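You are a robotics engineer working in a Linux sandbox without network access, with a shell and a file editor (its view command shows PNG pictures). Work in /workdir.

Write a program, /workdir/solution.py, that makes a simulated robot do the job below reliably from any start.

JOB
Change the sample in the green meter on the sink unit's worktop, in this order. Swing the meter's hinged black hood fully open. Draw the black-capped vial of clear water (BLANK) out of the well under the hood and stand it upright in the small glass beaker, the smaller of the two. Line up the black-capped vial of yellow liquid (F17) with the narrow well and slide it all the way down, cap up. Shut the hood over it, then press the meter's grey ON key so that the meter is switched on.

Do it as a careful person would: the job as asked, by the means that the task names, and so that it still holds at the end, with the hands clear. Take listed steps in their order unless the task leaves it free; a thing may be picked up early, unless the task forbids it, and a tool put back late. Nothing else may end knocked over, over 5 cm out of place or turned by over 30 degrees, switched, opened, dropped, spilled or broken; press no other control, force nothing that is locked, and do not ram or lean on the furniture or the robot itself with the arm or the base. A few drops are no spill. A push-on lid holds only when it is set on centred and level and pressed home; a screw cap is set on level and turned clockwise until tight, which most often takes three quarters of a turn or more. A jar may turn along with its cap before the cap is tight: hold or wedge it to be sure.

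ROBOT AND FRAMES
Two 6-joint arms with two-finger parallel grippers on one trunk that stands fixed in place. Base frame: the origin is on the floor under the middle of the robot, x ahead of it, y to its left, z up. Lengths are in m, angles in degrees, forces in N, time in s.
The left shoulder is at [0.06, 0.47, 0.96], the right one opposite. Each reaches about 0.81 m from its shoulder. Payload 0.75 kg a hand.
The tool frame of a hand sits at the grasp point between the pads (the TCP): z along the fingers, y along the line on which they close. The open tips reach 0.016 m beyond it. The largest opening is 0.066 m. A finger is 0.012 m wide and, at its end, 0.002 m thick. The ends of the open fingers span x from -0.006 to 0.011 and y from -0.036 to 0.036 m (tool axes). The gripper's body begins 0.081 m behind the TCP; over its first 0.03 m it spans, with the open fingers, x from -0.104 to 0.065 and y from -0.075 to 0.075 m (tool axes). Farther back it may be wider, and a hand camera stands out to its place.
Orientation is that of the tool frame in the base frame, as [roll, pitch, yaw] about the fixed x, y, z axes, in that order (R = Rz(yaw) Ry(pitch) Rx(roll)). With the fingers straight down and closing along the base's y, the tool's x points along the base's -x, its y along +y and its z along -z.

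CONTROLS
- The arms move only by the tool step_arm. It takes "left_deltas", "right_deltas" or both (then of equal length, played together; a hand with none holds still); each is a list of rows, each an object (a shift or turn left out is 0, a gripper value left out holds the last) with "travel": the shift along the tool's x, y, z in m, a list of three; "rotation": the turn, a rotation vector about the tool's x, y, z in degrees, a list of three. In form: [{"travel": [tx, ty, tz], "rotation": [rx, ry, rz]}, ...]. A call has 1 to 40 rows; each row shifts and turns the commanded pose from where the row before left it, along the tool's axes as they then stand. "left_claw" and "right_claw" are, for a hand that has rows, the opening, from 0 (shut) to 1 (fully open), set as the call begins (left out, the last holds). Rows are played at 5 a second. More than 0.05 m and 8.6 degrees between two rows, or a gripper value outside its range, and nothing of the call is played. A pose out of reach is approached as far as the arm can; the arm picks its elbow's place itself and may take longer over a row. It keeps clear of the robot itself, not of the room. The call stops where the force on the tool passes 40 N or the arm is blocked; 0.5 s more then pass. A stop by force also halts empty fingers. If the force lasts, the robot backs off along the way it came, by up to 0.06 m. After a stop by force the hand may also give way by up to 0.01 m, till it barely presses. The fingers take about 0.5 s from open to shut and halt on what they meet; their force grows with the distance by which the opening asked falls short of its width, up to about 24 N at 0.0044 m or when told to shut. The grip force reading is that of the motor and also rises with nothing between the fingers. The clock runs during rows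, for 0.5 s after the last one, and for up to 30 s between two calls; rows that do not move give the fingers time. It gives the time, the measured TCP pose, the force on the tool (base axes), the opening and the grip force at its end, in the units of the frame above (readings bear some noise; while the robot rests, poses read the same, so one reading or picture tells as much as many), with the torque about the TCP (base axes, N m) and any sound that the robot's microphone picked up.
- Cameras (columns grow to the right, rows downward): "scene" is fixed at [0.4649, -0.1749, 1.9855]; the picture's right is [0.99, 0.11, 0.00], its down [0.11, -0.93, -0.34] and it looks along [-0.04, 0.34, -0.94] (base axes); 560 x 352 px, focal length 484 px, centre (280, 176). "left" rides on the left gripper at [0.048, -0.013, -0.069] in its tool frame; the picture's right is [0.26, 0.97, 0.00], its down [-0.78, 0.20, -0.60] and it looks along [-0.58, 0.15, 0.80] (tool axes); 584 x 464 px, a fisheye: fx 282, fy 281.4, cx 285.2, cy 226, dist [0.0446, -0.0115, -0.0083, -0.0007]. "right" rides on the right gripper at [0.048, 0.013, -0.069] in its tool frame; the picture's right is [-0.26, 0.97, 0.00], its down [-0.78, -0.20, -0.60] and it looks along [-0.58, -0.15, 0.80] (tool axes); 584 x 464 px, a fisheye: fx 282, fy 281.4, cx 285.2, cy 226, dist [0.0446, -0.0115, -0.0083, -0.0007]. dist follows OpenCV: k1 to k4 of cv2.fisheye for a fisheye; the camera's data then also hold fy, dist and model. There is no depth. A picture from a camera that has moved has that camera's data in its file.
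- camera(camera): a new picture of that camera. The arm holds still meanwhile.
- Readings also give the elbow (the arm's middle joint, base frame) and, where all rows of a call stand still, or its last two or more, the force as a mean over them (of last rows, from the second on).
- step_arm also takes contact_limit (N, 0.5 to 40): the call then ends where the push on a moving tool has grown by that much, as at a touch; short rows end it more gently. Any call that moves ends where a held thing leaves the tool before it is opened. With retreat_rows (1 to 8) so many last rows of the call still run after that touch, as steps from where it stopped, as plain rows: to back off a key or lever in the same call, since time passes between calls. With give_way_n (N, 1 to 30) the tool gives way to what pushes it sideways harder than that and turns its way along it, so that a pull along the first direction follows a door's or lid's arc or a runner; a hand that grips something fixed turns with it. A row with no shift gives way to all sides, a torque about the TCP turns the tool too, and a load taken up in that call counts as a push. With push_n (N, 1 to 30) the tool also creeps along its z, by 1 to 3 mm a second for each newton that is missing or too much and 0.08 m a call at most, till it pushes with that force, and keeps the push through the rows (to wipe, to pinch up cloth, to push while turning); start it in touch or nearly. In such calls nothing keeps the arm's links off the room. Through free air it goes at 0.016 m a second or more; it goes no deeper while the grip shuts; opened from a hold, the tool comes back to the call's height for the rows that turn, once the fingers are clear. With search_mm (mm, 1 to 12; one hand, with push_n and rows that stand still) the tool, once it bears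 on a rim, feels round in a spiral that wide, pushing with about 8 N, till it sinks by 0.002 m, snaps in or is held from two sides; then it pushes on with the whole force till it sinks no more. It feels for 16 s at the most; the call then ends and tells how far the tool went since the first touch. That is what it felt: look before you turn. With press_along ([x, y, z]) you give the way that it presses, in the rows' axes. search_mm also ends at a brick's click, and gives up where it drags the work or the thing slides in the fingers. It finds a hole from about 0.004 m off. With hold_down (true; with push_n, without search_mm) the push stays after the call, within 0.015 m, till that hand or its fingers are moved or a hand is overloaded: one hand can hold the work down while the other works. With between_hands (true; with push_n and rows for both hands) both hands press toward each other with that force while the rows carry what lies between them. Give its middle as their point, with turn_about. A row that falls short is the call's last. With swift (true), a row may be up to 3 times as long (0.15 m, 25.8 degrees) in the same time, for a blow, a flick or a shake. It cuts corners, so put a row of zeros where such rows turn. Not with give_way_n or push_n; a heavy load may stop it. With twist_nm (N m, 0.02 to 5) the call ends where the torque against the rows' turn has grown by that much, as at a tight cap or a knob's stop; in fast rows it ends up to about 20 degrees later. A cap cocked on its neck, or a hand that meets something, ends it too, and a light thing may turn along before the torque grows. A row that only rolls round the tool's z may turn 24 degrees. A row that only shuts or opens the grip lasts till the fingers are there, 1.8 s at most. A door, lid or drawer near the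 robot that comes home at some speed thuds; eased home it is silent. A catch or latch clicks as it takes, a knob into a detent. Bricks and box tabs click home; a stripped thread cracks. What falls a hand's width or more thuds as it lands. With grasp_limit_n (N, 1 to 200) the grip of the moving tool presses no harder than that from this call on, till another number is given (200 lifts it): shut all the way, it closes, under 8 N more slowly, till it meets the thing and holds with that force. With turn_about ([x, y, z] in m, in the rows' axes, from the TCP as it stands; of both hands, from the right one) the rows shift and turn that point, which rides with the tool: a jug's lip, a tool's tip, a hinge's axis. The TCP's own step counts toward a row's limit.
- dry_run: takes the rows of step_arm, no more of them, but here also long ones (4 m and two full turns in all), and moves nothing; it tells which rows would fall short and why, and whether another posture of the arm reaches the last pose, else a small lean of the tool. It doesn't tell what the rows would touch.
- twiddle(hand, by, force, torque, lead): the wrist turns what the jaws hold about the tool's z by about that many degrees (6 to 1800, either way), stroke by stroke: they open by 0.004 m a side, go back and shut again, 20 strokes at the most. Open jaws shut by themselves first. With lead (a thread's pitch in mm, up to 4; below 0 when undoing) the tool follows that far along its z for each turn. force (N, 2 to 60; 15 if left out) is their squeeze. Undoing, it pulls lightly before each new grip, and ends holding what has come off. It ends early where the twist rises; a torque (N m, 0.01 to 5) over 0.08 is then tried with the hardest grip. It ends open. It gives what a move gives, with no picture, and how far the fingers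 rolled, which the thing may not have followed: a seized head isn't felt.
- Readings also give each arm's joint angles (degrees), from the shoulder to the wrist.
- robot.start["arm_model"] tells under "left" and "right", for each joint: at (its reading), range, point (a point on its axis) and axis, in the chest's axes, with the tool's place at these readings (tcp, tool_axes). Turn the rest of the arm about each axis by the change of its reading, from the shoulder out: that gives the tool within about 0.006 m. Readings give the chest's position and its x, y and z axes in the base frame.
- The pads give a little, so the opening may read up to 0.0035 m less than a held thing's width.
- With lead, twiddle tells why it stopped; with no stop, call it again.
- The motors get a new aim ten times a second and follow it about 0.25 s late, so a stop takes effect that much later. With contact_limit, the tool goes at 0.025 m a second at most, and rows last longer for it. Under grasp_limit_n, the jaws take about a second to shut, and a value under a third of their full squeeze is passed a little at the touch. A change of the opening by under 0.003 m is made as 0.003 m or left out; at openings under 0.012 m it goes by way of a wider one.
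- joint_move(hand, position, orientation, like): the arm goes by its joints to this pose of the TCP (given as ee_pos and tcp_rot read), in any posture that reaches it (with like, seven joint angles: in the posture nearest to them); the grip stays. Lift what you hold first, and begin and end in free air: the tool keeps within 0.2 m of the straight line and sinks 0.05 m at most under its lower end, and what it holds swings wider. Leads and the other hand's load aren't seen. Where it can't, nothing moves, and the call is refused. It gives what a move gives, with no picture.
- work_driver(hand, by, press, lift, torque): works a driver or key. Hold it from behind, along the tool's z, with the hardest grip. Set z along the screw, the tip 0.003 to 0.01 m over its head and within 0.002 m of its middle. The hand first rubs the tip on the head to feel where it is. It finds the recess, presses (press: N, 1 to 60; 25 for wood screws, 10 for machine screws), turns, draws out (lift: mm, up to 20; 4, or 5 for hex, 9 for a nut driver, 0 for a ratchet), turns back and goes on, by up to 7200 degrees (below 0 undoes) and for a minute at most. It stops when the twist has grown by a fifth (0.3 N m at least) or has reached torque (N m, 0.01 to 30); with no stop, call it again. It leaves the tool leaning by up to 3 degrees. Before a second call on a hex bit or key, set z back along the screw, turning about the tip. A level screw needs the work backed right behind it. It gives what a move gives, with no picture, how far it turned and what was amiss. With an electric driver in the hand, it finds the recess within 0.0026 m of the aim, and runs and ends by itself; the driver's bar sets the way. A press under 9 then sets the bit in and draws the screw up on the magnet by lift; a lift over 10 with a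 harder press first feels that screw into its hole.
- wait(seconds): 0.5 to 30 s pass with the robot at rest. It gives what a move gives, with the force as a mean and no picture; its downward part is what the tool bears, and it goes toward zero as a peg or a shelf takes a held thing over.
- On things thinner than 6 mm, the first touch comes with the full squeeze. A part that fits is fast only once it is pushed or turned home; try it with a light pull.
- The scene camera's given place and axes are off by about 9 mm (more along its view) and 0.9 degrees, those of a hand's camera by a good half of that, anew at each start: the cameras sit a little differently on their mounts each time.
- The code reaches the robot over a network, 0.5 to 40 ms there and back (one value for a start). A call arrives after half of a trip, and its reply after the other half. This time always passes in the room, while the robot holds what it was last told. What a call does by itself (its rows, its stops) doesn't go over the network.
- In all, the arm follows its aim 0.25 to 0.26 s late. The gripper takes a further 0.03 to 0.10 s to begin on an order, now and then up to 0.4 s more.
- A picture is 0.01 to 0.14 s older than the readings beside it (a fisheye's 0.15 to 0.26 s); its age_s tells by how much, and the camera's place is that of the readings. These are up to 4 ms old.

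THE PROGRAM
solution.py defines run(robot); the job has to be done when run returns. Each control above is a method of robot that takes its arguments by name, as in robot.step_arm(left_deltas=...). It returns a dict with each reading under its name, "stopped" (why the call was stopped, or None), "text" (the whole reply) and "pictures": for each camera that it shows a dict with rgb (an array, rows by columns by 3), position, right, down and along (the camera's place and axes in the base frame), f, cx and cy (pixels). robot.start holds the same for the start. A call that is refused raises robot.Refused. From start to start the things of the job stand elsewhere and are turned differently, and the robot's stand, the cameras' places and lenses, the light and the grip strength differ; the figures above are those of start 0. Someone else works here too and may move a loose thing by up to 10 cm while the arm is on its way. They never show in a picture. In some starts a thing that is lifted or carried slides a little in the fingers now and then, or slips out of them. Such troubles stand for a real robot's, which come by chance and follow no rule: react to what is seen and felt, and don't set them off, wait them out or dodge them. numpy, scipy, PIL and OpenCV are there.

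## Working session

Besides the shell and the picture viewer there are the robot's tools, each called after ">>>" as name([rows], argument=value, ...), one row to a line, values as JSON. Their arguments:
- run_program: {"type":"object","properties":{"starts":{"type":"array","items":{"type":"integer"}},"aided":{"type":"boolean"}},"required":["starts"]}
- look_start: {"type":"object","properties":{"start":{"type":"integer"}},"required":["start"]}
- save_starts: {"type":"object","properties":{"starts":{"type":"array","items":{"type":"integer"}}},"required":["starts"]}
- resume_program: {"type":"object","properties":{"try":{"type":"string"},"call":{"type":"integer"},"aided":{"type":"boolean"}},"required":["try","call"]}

Start 0 reads:
t: 0.0
left_ee_pos: [0.2707, 0.2284, 1.1687]
left_tcp_rot: [179.6, -0.3, 180.0]
left_contact_force: [0.5, -0.3, -0.8]
left_ft_torque: [-0.01, -0.01, 0.01]
left_opening: 0.0659
left_grip_force: 0.1
left_joint angles: [48.9, -3.4, 0.0, 72.9, 0.0, 111.1, 48.8]
left_elbow: [0.0871, 0.4389, 1.263]
right_ee_pos: [0.3003, -0.4702, 1.1578]
right_tcp_rot: [-180.0, -0.5, -179.9]
right_contact_force: [0.4, 0.7, 0.2]
right_ft_torque: [-0.03, -0.06, 0.02]
right_opening: 0.0659
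right_grip_force: 0.1
right_joint angles: [0.0, -19.2, 0.0, 90.8, 0.0, 108.9, -0.1]
right_elbow: [0.0171, -0.4699, 1.263]
chest position: [-0.0002, 0.0, 0.9601]
chest axes: [[1.0, 0.0, 0.0], [0.0, 1.0, 0.0], [0.0, 0.0, 1.0]]
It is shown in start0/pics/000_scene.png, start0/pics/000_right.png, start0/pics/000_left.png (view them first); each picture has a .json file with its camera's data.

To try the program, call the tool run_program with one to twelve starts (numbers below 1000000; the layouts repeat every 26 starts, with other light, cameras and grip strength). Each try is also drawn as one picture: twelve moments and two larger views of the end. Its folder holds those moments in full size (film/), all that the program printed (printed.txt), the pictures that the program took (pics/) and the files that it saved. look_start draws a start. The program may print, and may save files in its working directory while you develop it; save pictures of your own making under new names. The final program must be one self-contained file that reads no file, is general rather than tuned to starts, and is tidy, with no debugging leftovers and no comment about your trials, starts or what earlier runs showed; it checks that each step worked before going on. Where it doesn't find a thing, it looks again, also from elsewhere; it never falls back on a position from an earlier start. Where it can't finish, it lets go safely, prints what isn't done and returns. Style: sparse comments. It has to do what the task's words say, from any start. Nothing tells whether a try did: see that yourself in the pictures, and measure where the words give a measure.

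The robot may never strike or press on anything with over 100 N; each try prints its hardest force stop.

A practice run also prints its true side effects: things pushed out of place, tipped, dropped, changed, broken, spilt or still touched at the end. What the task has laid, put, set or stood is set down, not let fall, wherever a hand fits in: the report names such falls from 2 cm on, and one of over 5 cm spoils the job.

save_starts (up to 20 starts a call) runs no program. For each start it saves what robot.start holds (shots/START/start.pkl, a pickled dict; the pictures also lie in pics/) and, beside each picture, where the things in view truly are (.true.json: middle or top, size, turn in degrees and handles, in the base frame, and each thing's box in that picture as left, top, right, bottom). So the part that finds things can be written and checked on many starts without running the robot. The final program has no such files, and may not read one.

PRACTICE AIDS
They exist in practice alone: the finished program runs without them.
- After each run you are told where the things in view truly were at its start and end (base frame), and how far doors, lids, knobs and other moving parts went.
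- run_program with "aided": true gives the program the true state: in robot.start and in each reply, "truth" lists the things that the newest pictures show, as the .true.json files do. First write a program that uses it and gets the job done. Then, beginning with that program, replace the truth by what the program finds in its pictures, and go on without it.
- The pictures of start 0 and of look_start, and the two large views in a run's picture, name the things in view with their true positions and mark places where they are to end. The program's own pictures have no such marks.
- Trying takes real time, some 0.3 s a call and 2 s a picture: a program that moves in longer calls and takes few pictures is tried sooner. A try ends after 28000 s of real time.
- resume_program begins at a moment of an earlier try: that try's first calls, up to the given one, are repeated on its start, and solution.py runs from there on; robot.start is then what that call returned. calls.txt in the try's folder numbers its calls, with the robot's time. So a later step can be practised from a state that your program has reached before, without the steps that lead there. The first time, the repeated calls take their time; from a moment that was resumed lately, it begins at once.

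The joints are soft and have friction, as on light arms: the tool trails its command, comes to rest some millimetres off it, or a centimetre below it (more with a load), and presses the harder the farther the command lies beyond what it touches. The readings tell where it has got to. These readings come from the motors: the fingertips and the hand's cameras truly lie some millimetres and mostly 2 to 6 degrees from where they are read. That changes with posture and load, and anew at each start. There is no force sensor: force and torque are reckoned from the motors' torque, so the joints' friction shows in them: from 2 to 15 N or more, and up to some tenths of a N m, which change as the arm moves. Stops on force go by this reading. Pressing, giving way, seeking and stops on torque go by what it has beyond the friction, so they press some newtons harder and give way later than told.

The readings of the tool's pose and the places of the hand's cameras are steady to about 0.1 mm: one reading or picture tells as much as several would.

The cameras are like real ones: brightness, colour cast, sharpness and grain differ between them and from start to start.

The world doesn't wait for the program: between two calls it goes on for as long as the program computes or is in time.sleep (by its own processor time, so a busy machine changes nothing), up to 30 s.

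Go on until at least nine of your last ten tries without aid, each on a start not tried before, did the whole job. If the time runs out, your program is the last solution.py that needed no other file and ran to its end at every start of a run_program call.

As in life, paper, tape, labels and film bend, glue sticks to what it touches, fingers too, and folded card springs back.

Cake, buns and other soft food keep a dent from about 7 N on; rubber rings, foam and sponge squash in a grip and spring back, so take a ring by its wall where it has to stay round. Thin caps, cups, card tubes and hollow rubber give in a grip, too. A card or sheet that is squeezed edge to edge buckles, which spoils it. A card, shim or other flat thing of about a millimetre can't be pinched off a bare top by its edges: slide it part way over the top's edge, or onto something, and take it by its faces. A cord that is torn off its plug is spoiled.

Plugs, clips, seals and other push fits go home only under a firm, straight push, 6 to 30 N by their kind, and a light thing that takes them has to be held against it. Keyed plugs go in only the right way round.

```bash
cd /workdir && ls -laR . | head -50 && cat start0/pics/*.json && nproc && free -g && python3 -c "import cv2, numpy, scipy; print(cv2.__version__, numpy.__version__, scipy.__version__)"; pip list 2>/dev/null
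```

```text
.:
total 16
drwxr-xr-x  4 agent agent 4096 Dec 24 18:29 .
drwxr-xr-x 22 root  root  4096 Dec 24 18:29 ..
drwxr-xr-x  2 agent agent 4096 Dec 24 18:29 pics
drwxr-xr-x  3 agent agent 4096 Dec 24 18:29 start0

./pics:
total 8
drwxr-xr-x 2 agent agent 4096 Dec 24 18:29 .
drwxr-xr-x 4 agent agent 4096 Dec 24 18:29 ..

./start0:
total 12
drwxr-xr-x 3 agent agent 4096 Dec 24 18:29 .
drwxr-xr-x 4 agent agent 4096 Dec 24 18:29 ..
drwxr-xr-x 2 agent agent 4096 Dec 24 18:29 pics

./start0/pics:
total 1000
drwxr-xr-x 2 agent agent   4096 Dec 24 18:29 .
drwxr-xr-x 3 agent agent   4096 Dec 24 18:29 ..
-rw-r--r-- 1 agent agent    274 Jan  1  1970 000_left.json
-rw-r--r-- 1 agent agent 369550 Jan  1  1970 000_left.png
-rw-r--r-- 1 agent agent    278 Jan  1  1970 000_right.json
-rw-r--r-- 1 agent agent 345512 Jan  1  1970 000_right.png
-rw-r--r-- 1 agent agent    196 Jan  1  1970 000_scene.json
-rw-r--r-- 1 agent agent 279914 Jan  1  1970 000_scene.png
{"position": [0.2243, 0.2152, 1.2384], "right": [-0.2552, 0.9669, 0.0081], "down": [0.7789, 0.2006, 0.5942], "along": [0.5728, 0.158, -0.8043], "f": 282.0, "cx": 285.2, "cy": 226.0, "fy": 281.4, "dist": [0.0446, -0.0115, -0.0083, -0.0007], "model": "fisheye", "age_s": 0.16}{"position": [0.253, -0.4575, 1.2283], "right": [0.2543, 0.9672, -0.0025], "down": [0.7803, -0.2036, 0.5912], "along": [0.5712, -0.1523, -0.8065], "f": 282.0, "cx": 285.2, "cy": 226.0, "fy": 281.4, "dist": [0.0446, -0.0115, -0.0083, -0.0007], "model": "fisheye", "age_s": 0.185}{"position": [0.4649, -0.1749, 1.9855], "right": [0.9934, 0.1149, 0.0], "down": [0.108, -0.934, -0.3407], "along": [-0.0391, 0.3384, -0.9402], "f": 483.6, "cx": 280.0, "cy": 176.0, "age_s": 0.105}2
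               total        used        free      shared  buff/cache   available
Mem:               3           0           3           0           0           3
Swap:              0           0           0
4.12.0 2.3.5 1.16.1
```

View /workdir/start0/pics/000_scene.png

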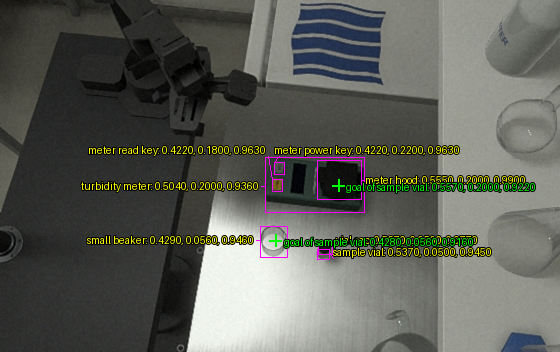

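View /workdir/start0/pics/000_right.png

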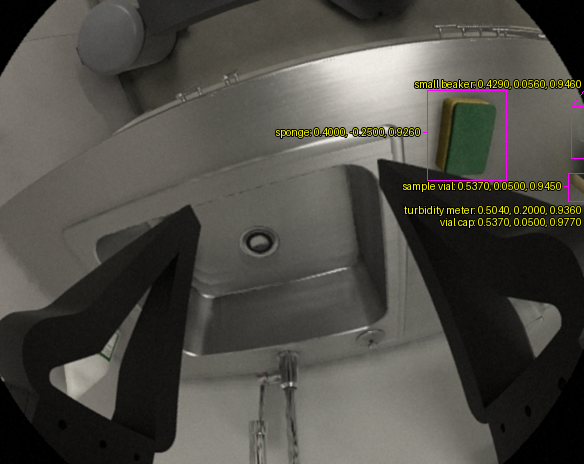

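View /workdir/start0/pics/000_left.png

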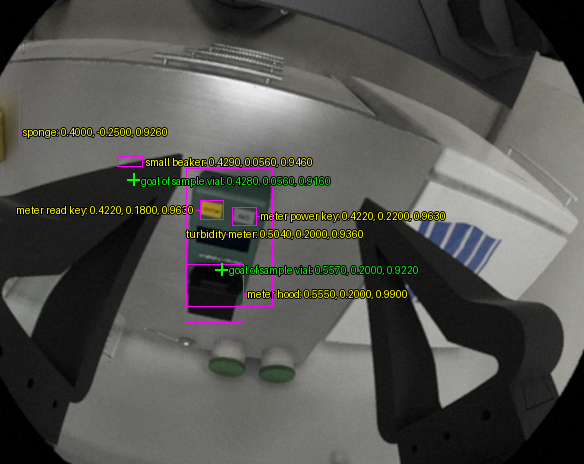

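>>> save_starts(starts=[0,1,2,3,4,5,6,7,8,9,10,11,12,13,14,15,16,17,18,19])

```text
shots/0: start.pkl, pics/000_scene.true.json, pics/000_right.true.json, pics/000_left.true.json
shots/1: start.pkl, pics/000_scene.true.json, pics/000_right.true.json, pics/000_left.true.json
shots/2: start.pkl, pics/000_scene.true.json, pics/000_right.true.json, pics/000_left.true.json
shots/3: start.pkl, pics/000_scene.true.json, pics/000_right.true.json, pics/000_left.true.json
shots/4: start.pkl, pics/000_scene.true.json, pics/000_right.true.json, pics/000_left.true.json
shots/5: start.pkl, pics/000_scene.true.json, pics/000_right.true.json, pics/000_left.true.json
shots/6: start.pkl, pics/000_scene.true.json, pics/000_right.true.json, pics/000_left.true.json
shots/7: start.pkl, pics/000_scene.true.json, pics/000_right.true.json, pics/000_left.true.json
shots/8: start.pkl, pics/000_scene.true.json, pics/000_right.true.json, pics/000_left.true.json
shots/9: start.pkl, pics/000_scene.true.json, pics/000_right.true.json, pics/000_left.true.json
shots/10: start.pkl, pics/000_scene.true.json, pics/000_right.true.json, pics/000_left.true.json
shots/11: start.pkl, pics/000_scene.true.json, pics/000_right.true.json, pics/000_left.true.json
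shots/12: start.pkl, pics/000_scene.true.json, pics/000_right.true.json, pics/000_left.true.json
shots/13: start.pkl, pics/000_scene.true.json, pics/000_right.true.json, pics/000_left.true.json
shots/14: start.pkl, pics/000_scene.true.json, pics/000_right.true.json, pics/000_left.true.json
shots/15: start.pkl, pics/000_scene.true.json, pics/000_right.true.json, pics/000_left.true.json
shots/16: start.pkl, pics/000_scene.true.json, pics/000_right.true.json, pics/000_left.true.json
shots/17: start.pkl, pics/000_scene.true.json, pics/000_right.true.json, pics/000_left.true.json
shots/18: start.pkl, pics/000_scene.true.json, pics/000_right.true.json, pics/000_left.true.json
shots/19: start.pkl, pics/000_scene.true.json, pics/000_right.true.json, pics/000_left.true.json
```

>>> look_start(start=1)

```text
t: 0.0
left_ee_pos: [0.274, 0.3957, 1.1692]
left_tcp_rot: [179.8, -0.4, 179.9]
left_contact_force: [0.6, 0.1, -1.6]
left_ft_torque: [-0.05, -0.06, -0.01]
left_opening: 0.066
left_grip_force: 0.0
left_joint angles: [19.2, -21.0, 0.0, 90.0, 0.0, 111.5, 19.1]
left_elbow: [0.011, 0.487, 1.2608]
right_ee_pos: [0.3004, -0.4702, 1.1589]
right_tcp_rot: [-179.9, -0.2, -179.9]
right_contact_force: [-0.5, 0.2, 0.2]
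right_ft_torque: [0.01, -0.02, 0.0]
right_opening: 0.066
right_grip_force: 0.1
right_joint angles: [0.0, -19.3, 0.0, 90.7, -0.1, 108.9, -0.1]
right_elbow: [0.0171, -0.4701, 1.2629]
chest position: [-0.0, -0.0001, 0.96]
chest axes: [[1.0, 0.0, 0.0], [0.0, 1.0, 0.0], [0.0, 0.0, 1.0]]
pictures: runs/002_start1/pics/000_scene.png, runs/002_start1/pics/000_right.png, runs/002_start1/pics/000_left.png
```

>>> save_starts(starts=[20,21,22,23,24,25,26,27,28,29,30,31,32,33,34,35,36,37,38,39])

```text
shots/20: start.pkl, pics/000_scene.true.json, pics/000_right.true.json, pics/000_left.true.json
shots/21: start.pkl, pics/000_scene.true.json, pics/000_right.true.json, pics/000_left.true.json
shots/22: start.pkl, pics/000_scene.true.json, pics/000_right.true.json, pics/000_left.true.json
shots/23: start.pkl, pics/000_scene.true.json, pics/000_right.true.json, pics/000_left.true.json
shots/24: start.pkl, pics/000_scene.true.json, pics/000_right.true.json, pics/000_left.true.json
shots/25: start.pkl, pics/000_scene.true.json, pics/000_right.true.json, pics/000_left.true.json
shots/26: start.pkl, pics/000_scene.true.json, pics/000_right.true.json, pics/000_left.true.json
shots/27: start.pkl, pics/000_scene.true.json, pics/000_right.true.json, pics/000_left.true.json
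shots/28: start.pkl, pics/000_scene.true.json, pics/000_right.true.json, pics/000_left.true.json
shots/29: start.pkl, pics/000_scene.true.json, pics/000_right.true.json, pics/000_left.true.json
shots/30: start.pkl, pics/000_scene.true.json, pics/000_right.true.json, pics/000_left.true.json
shots/31: start.pkl, pics/000_scene.true.json, pics/000_right.true.json, pics/000_left.true.json
shots/32: start.pkl, pics/000_scene.true.json, pics/000_right.true.json, pics/000_left.true.json
shots/33: start.pkl, pics/000_scene.true.json, pics/000_right.true.json, pics/000_left.true.json
shots/34: start.pkl, pics/000_scene.true.json, pics/000_right.true.json, pics/000_left.true.json
shots/35: start.pkl, pics/000_scene.true.json, pics/000_right.true.json, pics/000_left.true.json
shots/36: start.pkl, pics/000_scene.true.json, pics/000_right.true.json, pics/000_left.true.json
shots/37: start.pkl, pics/000_scene.true.json, pics/000_right.true.json, pics/000_left.true.json
shots/38: start.pkl, pics/000_scene.true.json, pics/000_right.true.json, pics/000_left.true.json
shots/39: start.pkl, pics/000_scene.true.json, pics/000_right.true.json, pics/000_left.true.json
```

```bash
cd /workdir && ls shots/0 shots/0/pics && for f in shots/0/pics/*.true.json; do echo $f; cat $f; echo; done; python3 -c "
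import pickle
d=pickle.load(open('shots/0/start.pkl','rb'))
for k,v in d.items():
    if k=='pictures':
        for c,p in v.items(): print(c,{a:(b if a!='rgb' else b.shape) for a,b in p.items()})
    else: print(k,':',v)
"
```

```text
shots/0:
pics
start.pkl

shots/0/pics:
000_left.json
000_left.png
000_left.true.json
000_right.json
000_right.png
000_right.true.json
000_scene.json
000_scene.png
000_scene.true.json
shots/0/pics/000_left.true.json
{"time_s": 0.0, "things": [{"name": "meter hood", "centre": [0.555, 0.2, 0.99], "handles": [[0.514, 0.2, 1.002]], "moves": "turns", "axis": [0.0, 1.0, 0.0], "pivot": [0.601, 0.2, 0.968], "now": -0.0, "shut_open": [0.0, 100.0], "box": [185, 264, 243, 322]}, {"name": "small beaker", "centre": [0.429, 0.056, 0.946], "size": [0.056, 0.053, 0.071], "yaw": -159.0, "tilt": 0, "foot_top_z": [0.91, 0.981], "box": [117, 156, 142, 166]}, {"name": "sample vial", "centre": [0.537, 0.05, 0.945], "size": [0.025, 0.025, 0.07], "yaw": 90.0, "tilt": 0, "foot_top_z": [0.91, 0.98]}, {"name": "meter well", "top": [0.557, 0.2, 0.922], "size": [0.029, 0.029], "yaw": 0.0}, {"name": "meter power key", "centre": [0.422, 0.22, 0.963], "handles": [[0.422, 0.22, 0.965]], "moves": "slides", "axis": [0.0, 0.0, -1.0], "now": -0.0, "shut_open": [0.0, 0.002], "box": [232, 207, 256, 225]}, {"name": "meter read key", "centre": [0.422, 0.18, 0.963], "handles": [[0.422, 0.18, 0.965]], "moves": "slides", "axis": [0.0, 0.0, -1.0], "now": -0.0, "shut_open": [0.0, 0.002], "box": [200, 200, 223, 219]}, {"name": "turbidity meter", "centre": [0.504, 0.2, 0.936], "size": [0.215, 0.096, 0.052], "yaw": 0.0, "tilt": 0, "foot_top_z": [0.91, 0.962], "box": [186, 168, 272, 306]}, {"name": "sponge", "centre": [0.4, -0.25, 0.926], "corners": [[0.351, -0.272, 0.913], [0.439, -0.287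, 0.913], [0.449, -0.228, 0.927], [0.361, -0.213, 0.939]], "top_z": 0.942, "box": [-38, 89, 19, 177]}, {"name": "vial cap", "centre": [0.537, 0.05, 0.977], "size": [0.026, 0.026, 0.013], "yaw": 90.0, "tilt": 0, "foot_top_z": [0.97, 0.983]}]}
shots/0/pics/000_right.true.json
{"time_s": 0.0, "things": [{"name": "meter hood", "centre": [0.555, 0.2, 0.99], "handles": [[0.514, 0.2, 1.002]], "moves": "turns", "axis": [0.0, 1.0, 0.0], "pivot": [0.601, 0.2, 0.968], "now": -0.0, "shut_open": [0.0, 100.0]}, {"name": "small beaker", "centre": [0.429, 0.056, 0.946], "size": [0.056, 0.053, 0.071], "yaw": -159.0, "tilt": 0, "foot_top_z": [0.91, 0.981], "box": [571, 106, 606, 158]}, {"name": "sample vial", "centre": [0.537, 0.05, 0.945], "size": [0.025, 0.025, 0.07], "yaw": 90.0, "tilt": 0, "foot_top_z": [0.91, 0.98], "box": [568, 173, 595, 201]}, {"name": "meter well", "top": [0.557, 0.2, 0.922], "size": [0.029, 0.029], "yaw": 0.0}, {"name": "meter power key", "centre": [0.422, 0.22, 0.963], "handles": [[0.422, 0.22, 0.965]], "moves": "slides", "axis": [0.0, 0.0, -1.0], "now": -0.0, "shut_open": [0.0, 0.002]}, {"name": "meter read key", "centre": [0.422, 0.18, 0.963], "handles": [[0.422, 0.18, 0.965]], "moves": "slides", "axis": [0.0, 0.0, -1.0], "now": -0.0, "shut_open": [0.0, 0.002]}, {"name": "turbidity meter", "centre": [0.504, 0.2, 0.936], "size": [0.215, 0.096, 0.052], "yaw": 0.0, "tilt": 0, "foot_top_z": [0.91, 0.962], "box": [589, 149, 610, 202]}, {"name": "sponge", "centre": [0.4, -0.25, 0.926], "corners": [[0.351, -0.272, 0.913], [0.439, -0.287, 0.913], [0.449, -0.228, 0.927], [0.361, -0.213, 0.939]], "top_z": 0.942, "box": [427, 90, 506, 180]}, {"name": "vial cap", "centre": [0.537, 0.05, 0.977], "size": [0.026, 0.026, 0.013], "yaw": 90.0, "tilt": 0, "foot_top_z": [0.97, 0.983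], "box": [588, 188, 601, 204]}]}
shots/0/pics/000_scene.true.json
{"time_s": 0.0, "things": [{"name": "meter hood", "centre": [0.555, 0.2, 0.99], "handles": [[0.514, 0.2, 1.002]], "moves": "turns", "axis": [0.0, 1.0, 0.0], "pivot": [0.601, 0.2, 0.968], "now": -0.0, "shut_open": [0.0, 100.0], "box": [317, 160, 361, 199]}, {"name": "small beaker", "centre": [0.429, 0.056, 0.946], "size": [0.056, 0.053, 0.071], "yaw": -159.0, "tilt": 0, "foot_top_z": [0.91, 0.981], "box": [260, 226, 287, 257]}, {"name": "sample vial", "centre": [0.537, 0.05, 0.945], "size": [0.025, 0.025, 0.07], "yaw": 90.0, "tilt": 0, "foot_top_z": [0.91, 0.98], "box": [317, 249, 329, 259]}, {"name": "meter well", "top": [0.557, 0.2, 0.922], "size": [0.029, 0.029], "yaw": 0.0}, {"name": "meter power key", "centre": [0.422, 0.22, 0.963], "handles": [[0.422, 0.22, 0.965]], "moves": "slides", "axis": [0.0, 0.0, -1.0], "now": -0.0, "shut_open": [0.0, 0.002], "box": [274, 162, 284, 174]}, {"name": "meter read key", "centre": [0.422, 0.18, 0.963], "handles": [[0.422, 0.18, 0.965]], "moves": "slides", "axis": [0.0, 0.0, -1.0], "now": -0.0, "shut_open": [0.0, 0.002], "box": [272, 179, 282, 191]}, {"name": "turbidity meter", "centre": [0.504, 0.2, 0.936], "size": [0.215, 0.096, 0.052], "yaw": 0.0, "tilt": 0, "foot_top_z": [0.91, 0.962], "box": [265, 157, 364, 212]}, {"name": "sponge", "centre": [0.4, -0.25, 0.926], "corners": [[0.351, -0.272, 0.913], [0.439, -0.287, 0.913], [0.449, -0.228, 0.927], [0.361, -0.213, 0.939]], "top_z": 0.942}, {"name": "vial cap", "centre": [0.537, 0.05, 0.977], "size": [0.026, 0.026, 0.013], "yaw": 90.0, "tilt": 0, "foot_top_z": [0.97, 0.983], "box": [318, 240, 332, 254]}]}
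stopped : None
text : t: 0.0
left_ee_pos: [0.2707, 0.2284, 1.1687]
left_tcp_rot: [179.6, -0.3, 180.0]
left_contact_force: [0.5, -0.3, -0.8]
left_ft_torque: [-0.01, -0.01, 0.01]
left_opening: 0.0659
left_grip_force: 0.1
left_joint angles: [48.9, -3.4, 0.0, 72.9, 0.0, 111.1, 48.8]
left_elbow: [0.0871, 0.4389, 1.263]
right_ee_pos: [0.3003, -0.4702, 1.1578]
right_tcp_rot: [-180.0, -0.5, -179.9]
right_contact_force: [0.4, 0.7, 0.2]
right_ft_torque: [-0.03, -0.06, 0.02]
right_opening: 0.0659
right_grip_force: 0.1
right_joint angles: [0.0, -19.2, 0.0, 90.8, 0.0, 108.9, -0.1]
right_elbow: [0.0171, -0.4699, 1.263]
chest position: [-0.0002, 0.0, 0.9601]
chest axes: [[1.0, 0.0, 0.0], [0.0, 1.0, 0.0], [0.0, 0.0, 1.0]]
t : 0.0
left_ee_pos : [0.2707, 0.2284, 1.1687]
left_tcp_rot : [179.6, -0.3, 180.0]
left_contact_force : [0.5, -0.3, -0.8]
left_ft_torque : [-0.01, -0.01, 0.01]
left_opening : 0.0659
left_grip_force : 0.1
left_joint angles : [48.9, -3.4, 0.0, 72.9, 0.0, 111.1, 48.8]
left_elbow : [0.0871, 0.4389, 1.263]
right_ee_pos : [0.3003, -0.4702, 1.1578]
right_tcp_rot : [-180.0, -0.5, -179.9]
right_contact_force : [0.4, 0.7, 0.2]
right_ft_torque : [-0.03, -0.06, 0.02]
right_opening : 0.0659
right_grip_force : 0.1
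right_joint angles : [0.0, -19.2, 0.0, 90.8, 0.0, 108.9, -0.1]
right_elbow : [0.0171, -0.4699, 1.263]
chest position : [-0.0002, 0.0, 0.9601]
chest axes : [[1.0, 0.0, 0.0], [0.0, 1.0, 0.0], [0.0, 0.0, 1.0]]
scene {'position': array([ 0.4649, -0.1749,  1.9855]), 'right': array([0.9934, 0.1149, 0.    ]), 'down': array([ 0.108 , -0.934 , -0.3407]), 'along': array([-0.0391,  0.3384, -0.9402]), 'f': 483.6, 'cx': 280.0, 'cy': 176.0, 'age_s': 0.105, 'rgb': (352, 560, 3)}
right {'position': array([ 0.253 , -0.4575,  1.2283]), 'right': array([ 0.2543,  0.9672, -0.0025]), 'down': array([ 0.7803, -0.2036,  0.5912]), 'along': array([ 0.5712, -0.1523, -0.8065]), 'f': 282.0, 'cx': 285.2, 'cy': 226.0, 'fy': 281.4, 'dist': array([ 0.0446, -0.0115, -0.0083, -0.0007]), 'model': 'fisheye', 'age_s': 0.185, 'rgb': (464, 584, 3)}
left {'position': array([0.2243, 0.2152, 1.2384]), 'right': array([-0.2552,  0.9669,  0.0081]), 'down': array([0.7789, 0.2006, 0.5942]), 'along': array([ 0.5728,  0.158 , -0.8043]), 'f': 282.0, 'cx': 285.2, 'cy': 226.0, 'fy': 281.4, 'dist': array([ 0.0446, -0.0115, -0.0083, -0.0007]), 'model': 'fisheye', 'age_s': 0.16, 'rgb': (464, 584, 3)}
arm_model : {'left': {'at': [48.85, -3.43, 0.0, 72.88, 0.04, 111.11, 48.78], 'range': [[-175.0, 175.0], [-104.0, 70.0], [0.0, 0.0], [2.0, 178.0], [-175.0, 175.0], [-105.0, 126.0], [-175.0, 175.0]], 'point': [[0.06, 0.47, -0.048], [0.06, 0.47, 0.0], [0.06, 0.47, 0.0], [0.0873, 0.4388, 0.303], [0.2105, 0.2977, 0.3732], [0.2721, 0.2272, 0.4083], [0.2714, 0.2279, 0.3036]], 'axis': [[0.0, 0.0, -1.0], [0.753, 0.658, 0.0], [0.0, 0.0, 0.0], [0.753, 0.658, 0.0], [-0.6161, 0.7051, -0.3511], [0.7532, 0.6578, -0.0006], [0.0068, -0.0069, 1.0]], 'slides': [False, False, False, False, False, False, False], 'tcp': [0.2708, 0.2286, 0.2086], 'tool_axes':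 [[-1.0, 0.0008, 0.006], [0.0008, 1.0, 0.0069], [-0.006, 0.0069, -1.0]]}, 'right': {'at': [0.02, -19.23, 0.0, 90.8, -0.05, 108.95, -0.15], 'range': [[-175.0, 175.0], [-104.0, 70.0], [0.0, 0.0], [2.0, 178.0], [-175.0, 175.0], [-105.0, 126.0], [-175.0, 175.0]], 'point': [[0.06, -0.47, -0.0481], [0.06, -0.47, 0.0], [0.06, -0.47, 0.0], [0.0174, -0.47, 0.3029], [0.2071, -0.47, 0.3661], [0.302, -0.4699, 0.3977], [0.3011, -0.47, 0.293]], 'axis': [[0.0, 0.0, 1.0], [-0.0003, 1.0, 0.0], [0.0, 0.0, 0.0], [-0.0003, 1.0, 0.0], [0.9487, 0.0003, 0.3162], [-0.0001, 1.0, -0.0008], [-0.0089, -0.0008, -1.0]], 'slides': [False, False, False, False, False, False, False], 'tcp': [0.3003, -0.4701, 0.198], 'tool_axes': [[-1.0, -0.0018, 0.0082], [-0.0019, 1.0, -0.0008], [-0.0082, -0.0008, -1.0]]}}
```

```bash
cd /workdir && cat > summ.py <<'E'
import pickle, json, numpy as np
for s in range(40):
    d=pickle.load(open(f'shots/{s}/start.pkl','rb'))
    T={}
    for c in ['scene','left','right']:
        for t in json.load(open(f'shots/{s}/pics/000_{c}.true.json'))['things']:
            T.setdefault(t['name'],t)
    m=T['turbidity meter']
    def rel(p):
        a=np.radians(m['yaw']);v=np.array(p)-m['centre']
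        return np.round([np.cos(a)*v[0]+np.sin(a)*v[1],-np.sin(a)*v[0]+np.cos(a)*v[1],v[2]],3)
    print(s,'meter',m['centre'],m['yaw'],m['size'],'bk',T['small beaker']['centre'],T['small beaker']['size'],'vial',T['sample vial']['centre'],'L',d['left_ee_pos'],'R',d['right_ee_pos'],'cam',d['pictures']['scene']['position'])
    print('      well',rel(T['meter well']['top']),'pw',rel(T['meter power key']['centre']),'piv',rel(T['meter hood']['pivot']),T['meter hood']['now'],[ (k,v.get('centre')) for k,v in T.items() if k not in ('meter hood','small beaker','sample vial','meter well','meter power key','meter read key','turbidity meter','vial cap')])
E
python3 summ.py
```

```text
0 meter [0.504, 0.2, 0.936] 0.0 [0.215, 0.096, 0.052] bk [0.429, 0.056, 0.946] [0.056, 0.053, 0.071] vial [0.537, 0.05, 0.945] L [0.2707, 0.2284, 1.1687] R [0.3003, -0.4702, 1.1578] cam [ 0.4649 -0.1749  1.9855]
      well [ 0.053  0.    -0.014] pw [-0.082  0.02   0.027] piv [0.097 0.    0.032] -0.0 [('sponge', [0.4, -0.25, 0.926])]
1 meter [0.43, 0.3, 0.936] 0.0 [0.215, 0.096, 0.052] bk [0.338, 0.051, 0.946] [0.056, 0.053, 0.071] vial [0.463, 0.15, 0.945] L [0.274, 0.3957, 1.1692] R [0.3004, -0.4702, 1.1589] cam [ 0.1018 -0.1072  1.9604]Traceback (most recent call last):
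  File "/workdir/summ.py", line 13, in <module>
    print('      well',rel(T['meter well']['top']),'pw',rel(T['meter power key']['centre']),'piv',rel(T['meter hood']['pivot']),T['meter hood']['now'],[ (k,v.get('centre')) for k,v in T.items() if k not in ('meter hood','small beaker','sample vial','meter well','meter power key','meter read key','turbidity meter','vial cap')])
                           ~^^^^^^^^^^^^^^
KeyError: 'meter well'
```

```bash
cd /workdir && cat > mont.py <<'E'
import sys, cv2, numpy as np
def mont(files,out,cols,scale=1.0,labels=None):
    ims=[]
    for i,f in enumerate(files):
        im=cv2.imread(f) if isinstance(f,str) else f.copy()
        im=cv2.resize(im,None,fx=scale,fy=scale,interpolation=cv2.INTER_AREA if scale<1 else cv2.INTER_CUBIC)
        cv2.putText(im,str(labels[i]) if labels else str(i),(4,16),cv2.FONT_HERSHEY_SIMPLEX,0.5,(0,255,255),1)
        ims.append(im)
    h=max(i.shape[0] for i in ims);w=max(i.shape[1] for i in ims)
    rows=(len(ims)+cols-1)//cols
    M=np.zeros((rows*h,cols*w,3),np.uint8)
    for i,im in enumerate(ims):
        M[(i//cols)*h:(i//cols)*h+im.shape[0],(i%cols)*w:(i%cols)*w+im.shape[1]]=im
    cv2.imwrite(out,M)
E
mkdir -p v; python3 -c "
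from mont import *
mont([f'shots/{s}/pics/000_scene.png' for s in range(12)],'v/a.png',3,1.0)
mont([f'shots/{s}/pics/000_scene.png' for s in range(12,26)],'v/b.png',4,0.85,list(range(12,26)))
"
```

```text
(no output)
```

View /workdir/v/a.png

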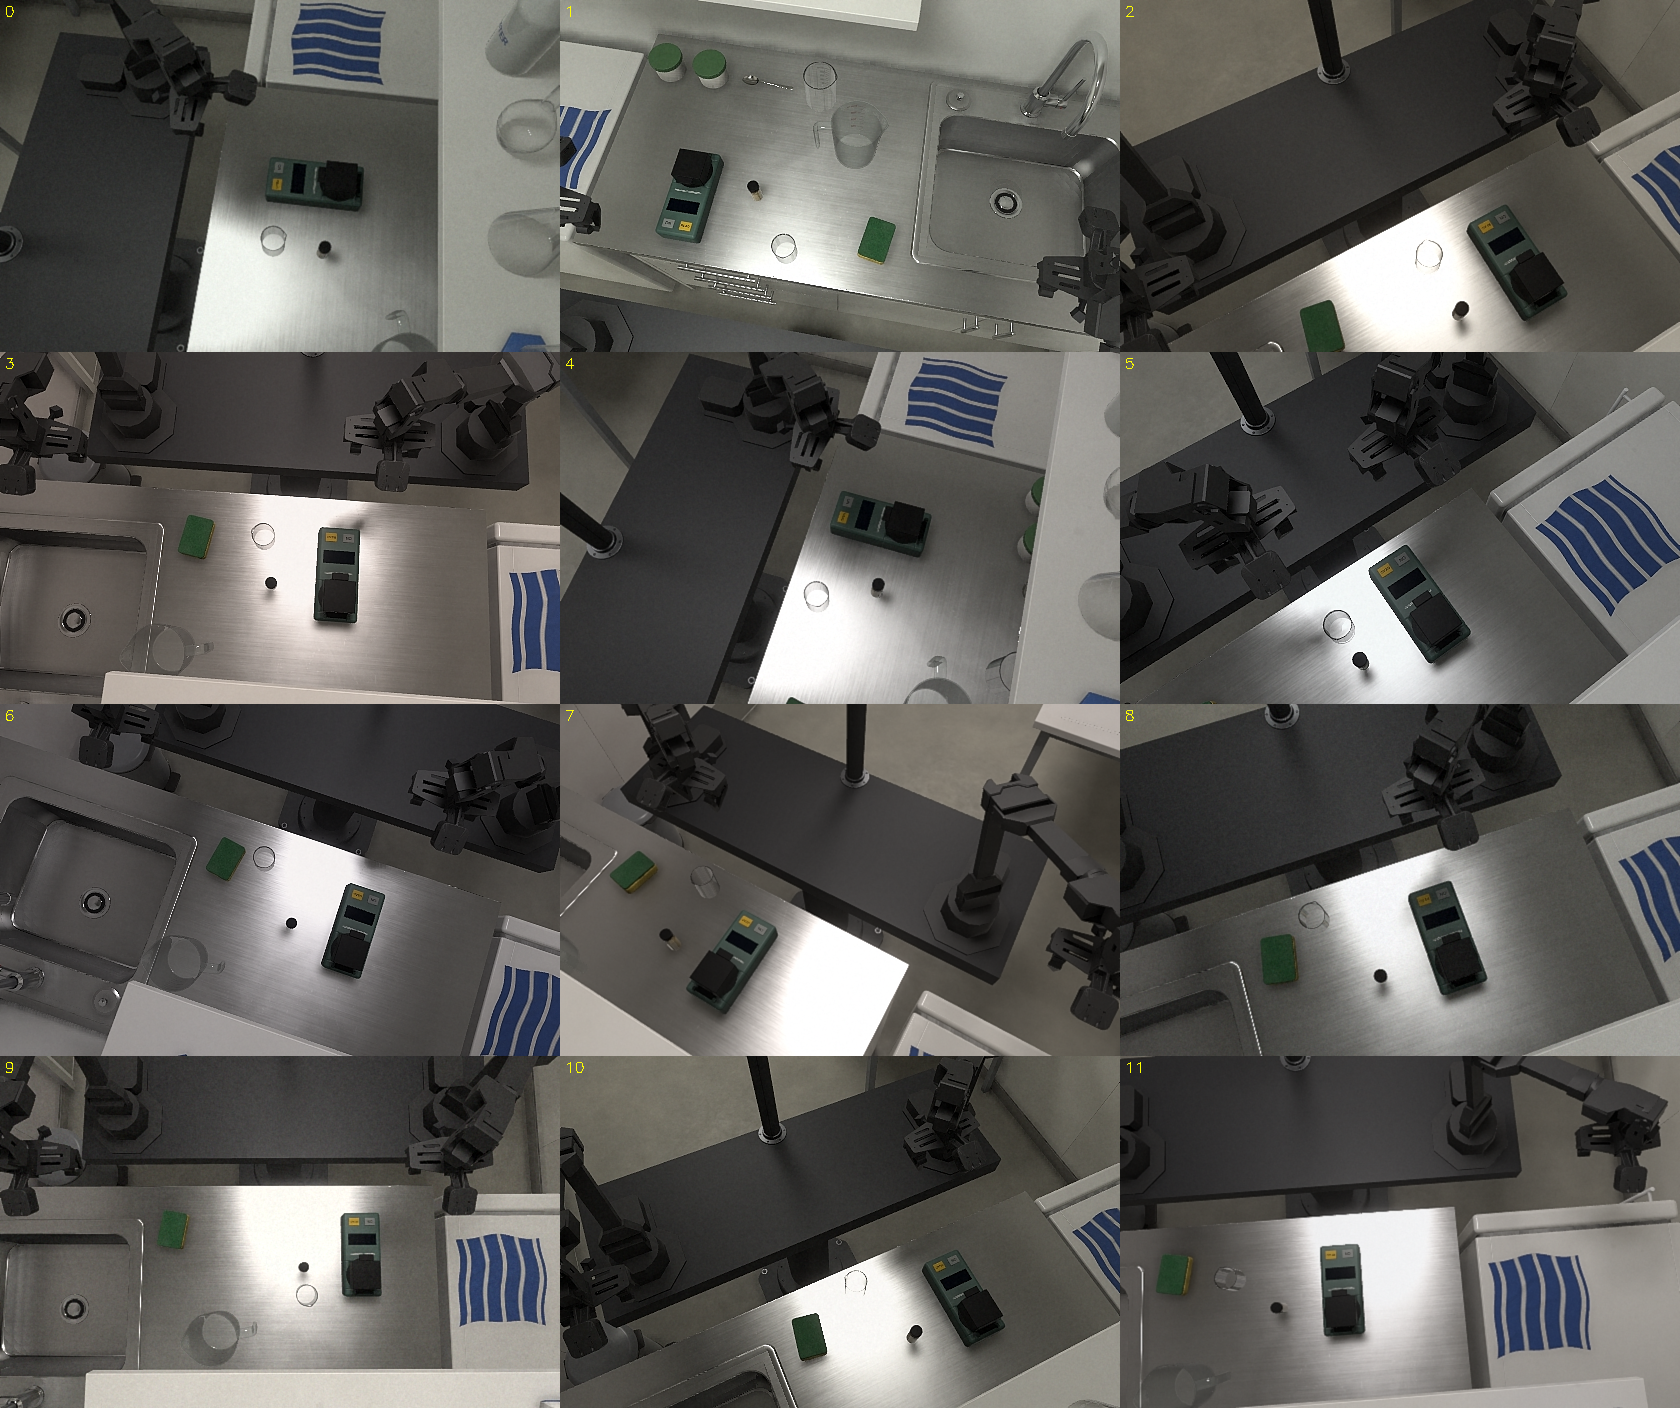

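```bash
cd /workdir && cat > summ.py <<'E'
import pickle, json, numpy as np
np.set_printoptions(suppress=True)
for s in range(40):
    d=pickle.load(open(f'shots/{s}/start.pkl','rb'))
    T={}
    for c in ['scene','left','right']:
        for t in json.load(open(f'shots/{s}/pics/000_{c}.true.json'))['things']:
            T.setdefault(t['name'],t)
    m=T['turbidity meter']
    def rel(p):
        a=np.radians(m['yaw']);v=np.array(p)-m['centre']
        return np.round([np.cos(a)*v[0]+np.sin(a)*v[1],-np.sin(a)*v[0]+np.cos(a)*v[1],v[2]],3)
    print(s,'M',m['centre'],m['yaw'],'bk',T['small beaker']['centre'][:2],'vial',T['sample vial']['centre'][:2],'L',np.round(d['left_ee_pos'],2),'R',np.round(d['right_ee_pos'],2),'ch',d['chest position'][2])
    print('      pw',rel(T['meter power key']['centre']),'piv',rel(T['meter hood']['pivot']),[ (k,v.get('centre')) for k,v in T.items() if k not in ('meter hood','small beaker','sample vial','meter well','meter power key','meter read key','turbidity meter','vial cap')])
E
python3 summ.py
```

```text
0 M [0.504, 0.2, 0.936] 0.0 bk [0.429, 0.056] vial [0.537, 0.05] L [0.27 0.23 1.17] R [ 0.3  -0.47  1.16] ch 0.9601
      pw [-0.082  0.02   0.027] piv [0.097 0.    0.032] [('sponge', [0.4, -0.25, 0.926])]
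1 M [0.43, 0.3, 0.936] 0.0 bk [0.338, 0.051] vial [0.463, 0.15] L [0.27 0.4  1.17] R [ 0.3  -0.47  1.16] ch 0.96
      pw [-0.082  0.02   0.027] piv [0.097 0.    0.032] [('sponge', [0.4, -0.15, 0.926])]
2 M [0.467, 0.095, 0.936] 0.0 bk [0.381, -0.056] vial [0.5, -0.055] L [0.31 0.18 1.17] R [ 0.3  -0.47  1.16] ch 0.9601
      pw [-0.082  0.02   0.027] piv [0.097 0.    0.032] [('sponge', [0.4, -0.3, 0.926]), ('top sink unit drawer', [0.525, 0.078, 0.787])]
3 M [0.467, 0.088, 0.936] 0.0 bk [0.392, -0.089] vial [0.5, -0.062] L [0.26 0.13 1.17] R [ 0.3  -0.47  1.16] ch 0.96
      pw [-0.082  0.02   0.027] piv [0.097 0.    0.032] [('sponge', [0.4, -0.25, 0.926])]
4 M [0.436, 0.2, 0.936] 0.0 bk [0.352, -0.007] vial [0.469, 0.05] L [0.29 0.21 1.17] R [ 0.3  -0.47  1.16] ch 0.96
      pw [-0.082  0.02   0.027] piv [0.097 0.    0.032] [('sponge', [0.4, -0.25, 0.926])]
5 M [0.425, 0.05, 0.936] 0.0 bk [0.384, -0.101] vial [0.458, -0.1] L [0.26 0.12 1.17] R [ 0.26 -0.13  1.17] ch 0.96
      pw [-0.082  0.02   0.027] piv [0.097 0.    0.032] [('sponge', [0.4, -0.4, 0.926]), ('waste jug', [0.618, -0.3, 0.982])]Traceback (most recent call last):
  File "/workdir/summ.py", line 13, in <module>
    print(s,'M',m['centre'],m['yaw'],'bk',T['small beaker']['centre'][:2],'vial',T['sample vial']['centre'][:2],'L',np.round(d['left_ee_pos'],2),'R',np.round(d['right_ee_pos'],2),'ch',d['chest position'][2])
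                                                                                 ~^^^^^^^^^^^^^^^
KeyError: 'sample vial'
```

View /workdir/v/b.png

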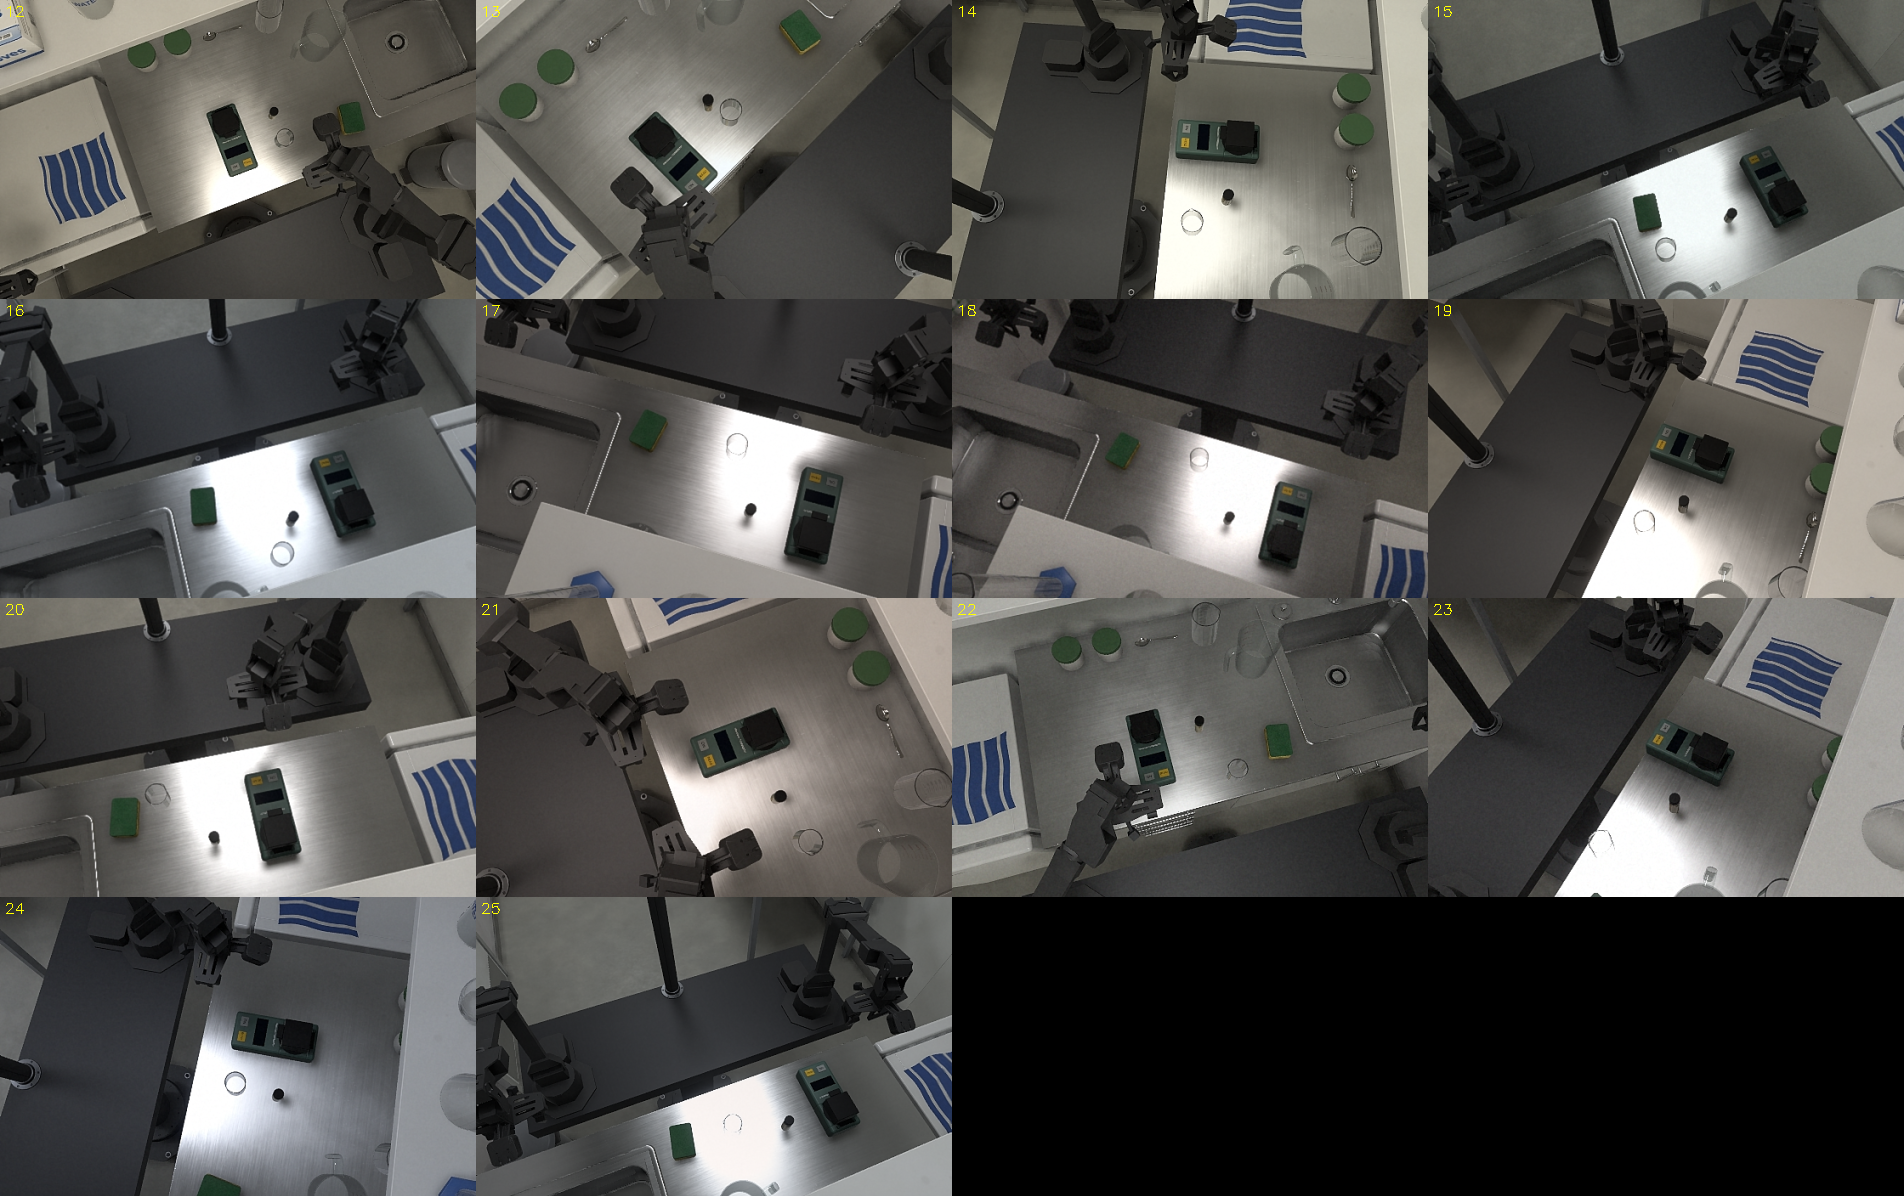

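```bash
cd /workdir && cat > truth.py <<'E'
import pickle, json, numpy as np
def load(s):
    d=pickle.load(open(f'/workdir/shots/{s}/start.pkl','rb'))
    T={}
    for c in ['scene','left','right']:
        for t in json.load(open(f'/workdir/shots/{s}/pics/000_{c}.true.json'))['things']:
            T.setdefault(t['name'],t)
    return d,T
E
cat > summ.py <<'E'
from truth import *
np.set_printoptions(suppress=True)
for s in range(40):
    d,T=load(s)
    m=T['turbidity meter']
    g=lambda n:T[n]['centre'][:2] if n in T else None
    print(s,'M',m['centre'],m['yaw'],'pw',np.round(np.array(g('meter power key'))-m['centre'][:2],3),'bk',g('small beaker'),'vial',g('vial cap') or g('sample vial'),'L',np.round(d['left_ee_pos'],2),'R',np.round(d['right_ee_pos'],2),[ (k[:8],v.get('centre')[:2]) for k,v in T.items() if k not in ('meter hood','small beaker','sample vial','meter well','meter power key','meter read key','turbidity meter','vial cap')])
E
python3 summ.py;  python3 -c "
from mont import *
mont([f'shots/{s}/pics/000_left.png' for s in (0,1,3,5,13,21)],'v/a.png',3,1.0,(0,1,3,5,13,21))
"
```

```text
0 M [0.504, 0.2, 0.936] 0.0 pw [-0.082  0.02 ] bk [0.429, 0.056] vial [0.537, 0.05] L [0.27 0.23 1.17] R [ 0.3  -0.47  1.16] [('sponge', [0.4, -0.25])]
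1 M [0.43, 0.3, 0.936] 0.0 pw [-0.082  0.02 ] bk [0.338, 0.051] vial [0.463, 0.15] L [0.27 0.4  1.17] R [ 0.3  -0.47  1.16] [('sponge', [0.4, -0.15])]
2 M [0.467, 0.095, 0.936] 0.0 pw [-0.082  0.02 ] bk [0.381, -0.056] vial [0.5, -0.055] L [0.31 0.18 1.17] R [ 0.3  -0.47  1.16] [('sponge', [0.4, -0.3]), ('top sink', [0.525, 0.078])]
3 M [0.467, 0.088, 0.936] 0.0 pw [-0.082  0.02 ] bk [0.392, -0.089] vial [0.5, -0.062] L [0.26 0.13 1.17] R [ 0.3  -0.47  1.16] [('sponge', [0.4, -0.25])]
4 M [0.436, 0.2, 0.936] 0.0 pw [-0.082  0.02 ] bk [0.352, -0.007] vial [0.469, 0.05] L [0.29 0.21 1.17] R [ 0.3  -0.47  1.16] [('sponge', [0.4, -0.25])]
5 M [0.425, 0.05, 0.936] 0.0 pw [-0.082  0.02 ] bk [0.384, -0.101] vial [0.458, -0.1] L [0.26 0.12 1.17] R [ 0.26 -0.13  1.17] [('sponge', [0.4, -0.4]), ('waste ju', [0.618, -0.3])]
6 M [0.517, 0.105, 0.936] 0.0 pw [-0.082  0.02 ] bk [0.423, -0.158] vial [0.55, -0.045] L [0.25 0.14 1.17] R [ 0.3  -0.47  1.16] [('sponge', [0.45, -0.25])]
7 M [0.467, 0.057, 0.936] 0.0 pw [-0.082  0.02 ] bk [0.344, -0.114] vial [0.5, -0.093] L [0.25 0.66 1.16] R [ 0.27 -0.12  1.17] [('sponge', [0.4, -0.3]), ('dish clo', [0.534, 0.603])]
8 M [0.467, 0.186, 0.936] 0.0 pw [-0.082  0.02 ] bk [0.345, -0.055] vial [0.5, 0.036] L [0.29 0.21 1.17] R [ 0.3  -0.47  1.16] [('sponge', [0.4, -0.15])]
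9 M [0.467, 0.192, 0.936] 0.0 pw [-0.082  0.02 ] bk [0.571, 0.049] vial [0.5, 0.042] L [0.3  0.29 1.17] R [ 0.3  -0.47  1.16] [('sponge', [0.4, -0.3])]
10 M [0.517, 0.217, 0.936] 0.0 pw [-0.082  0.02 ] bk [0.388, -0.004] vial [0.55, 0.067] L [0.27 0.23 1.17] R [ 0.3  -0.47  1.16] [('sponge', [0.45, -0.15])]Traceback (most recent call last):
  File "/workdir/summ.py", line 5, in <module>
    m=T['turbidity meter']
      ~^^^^^^^^^^^^^^^^^^^
KeyError: 'turbidity meter'
```

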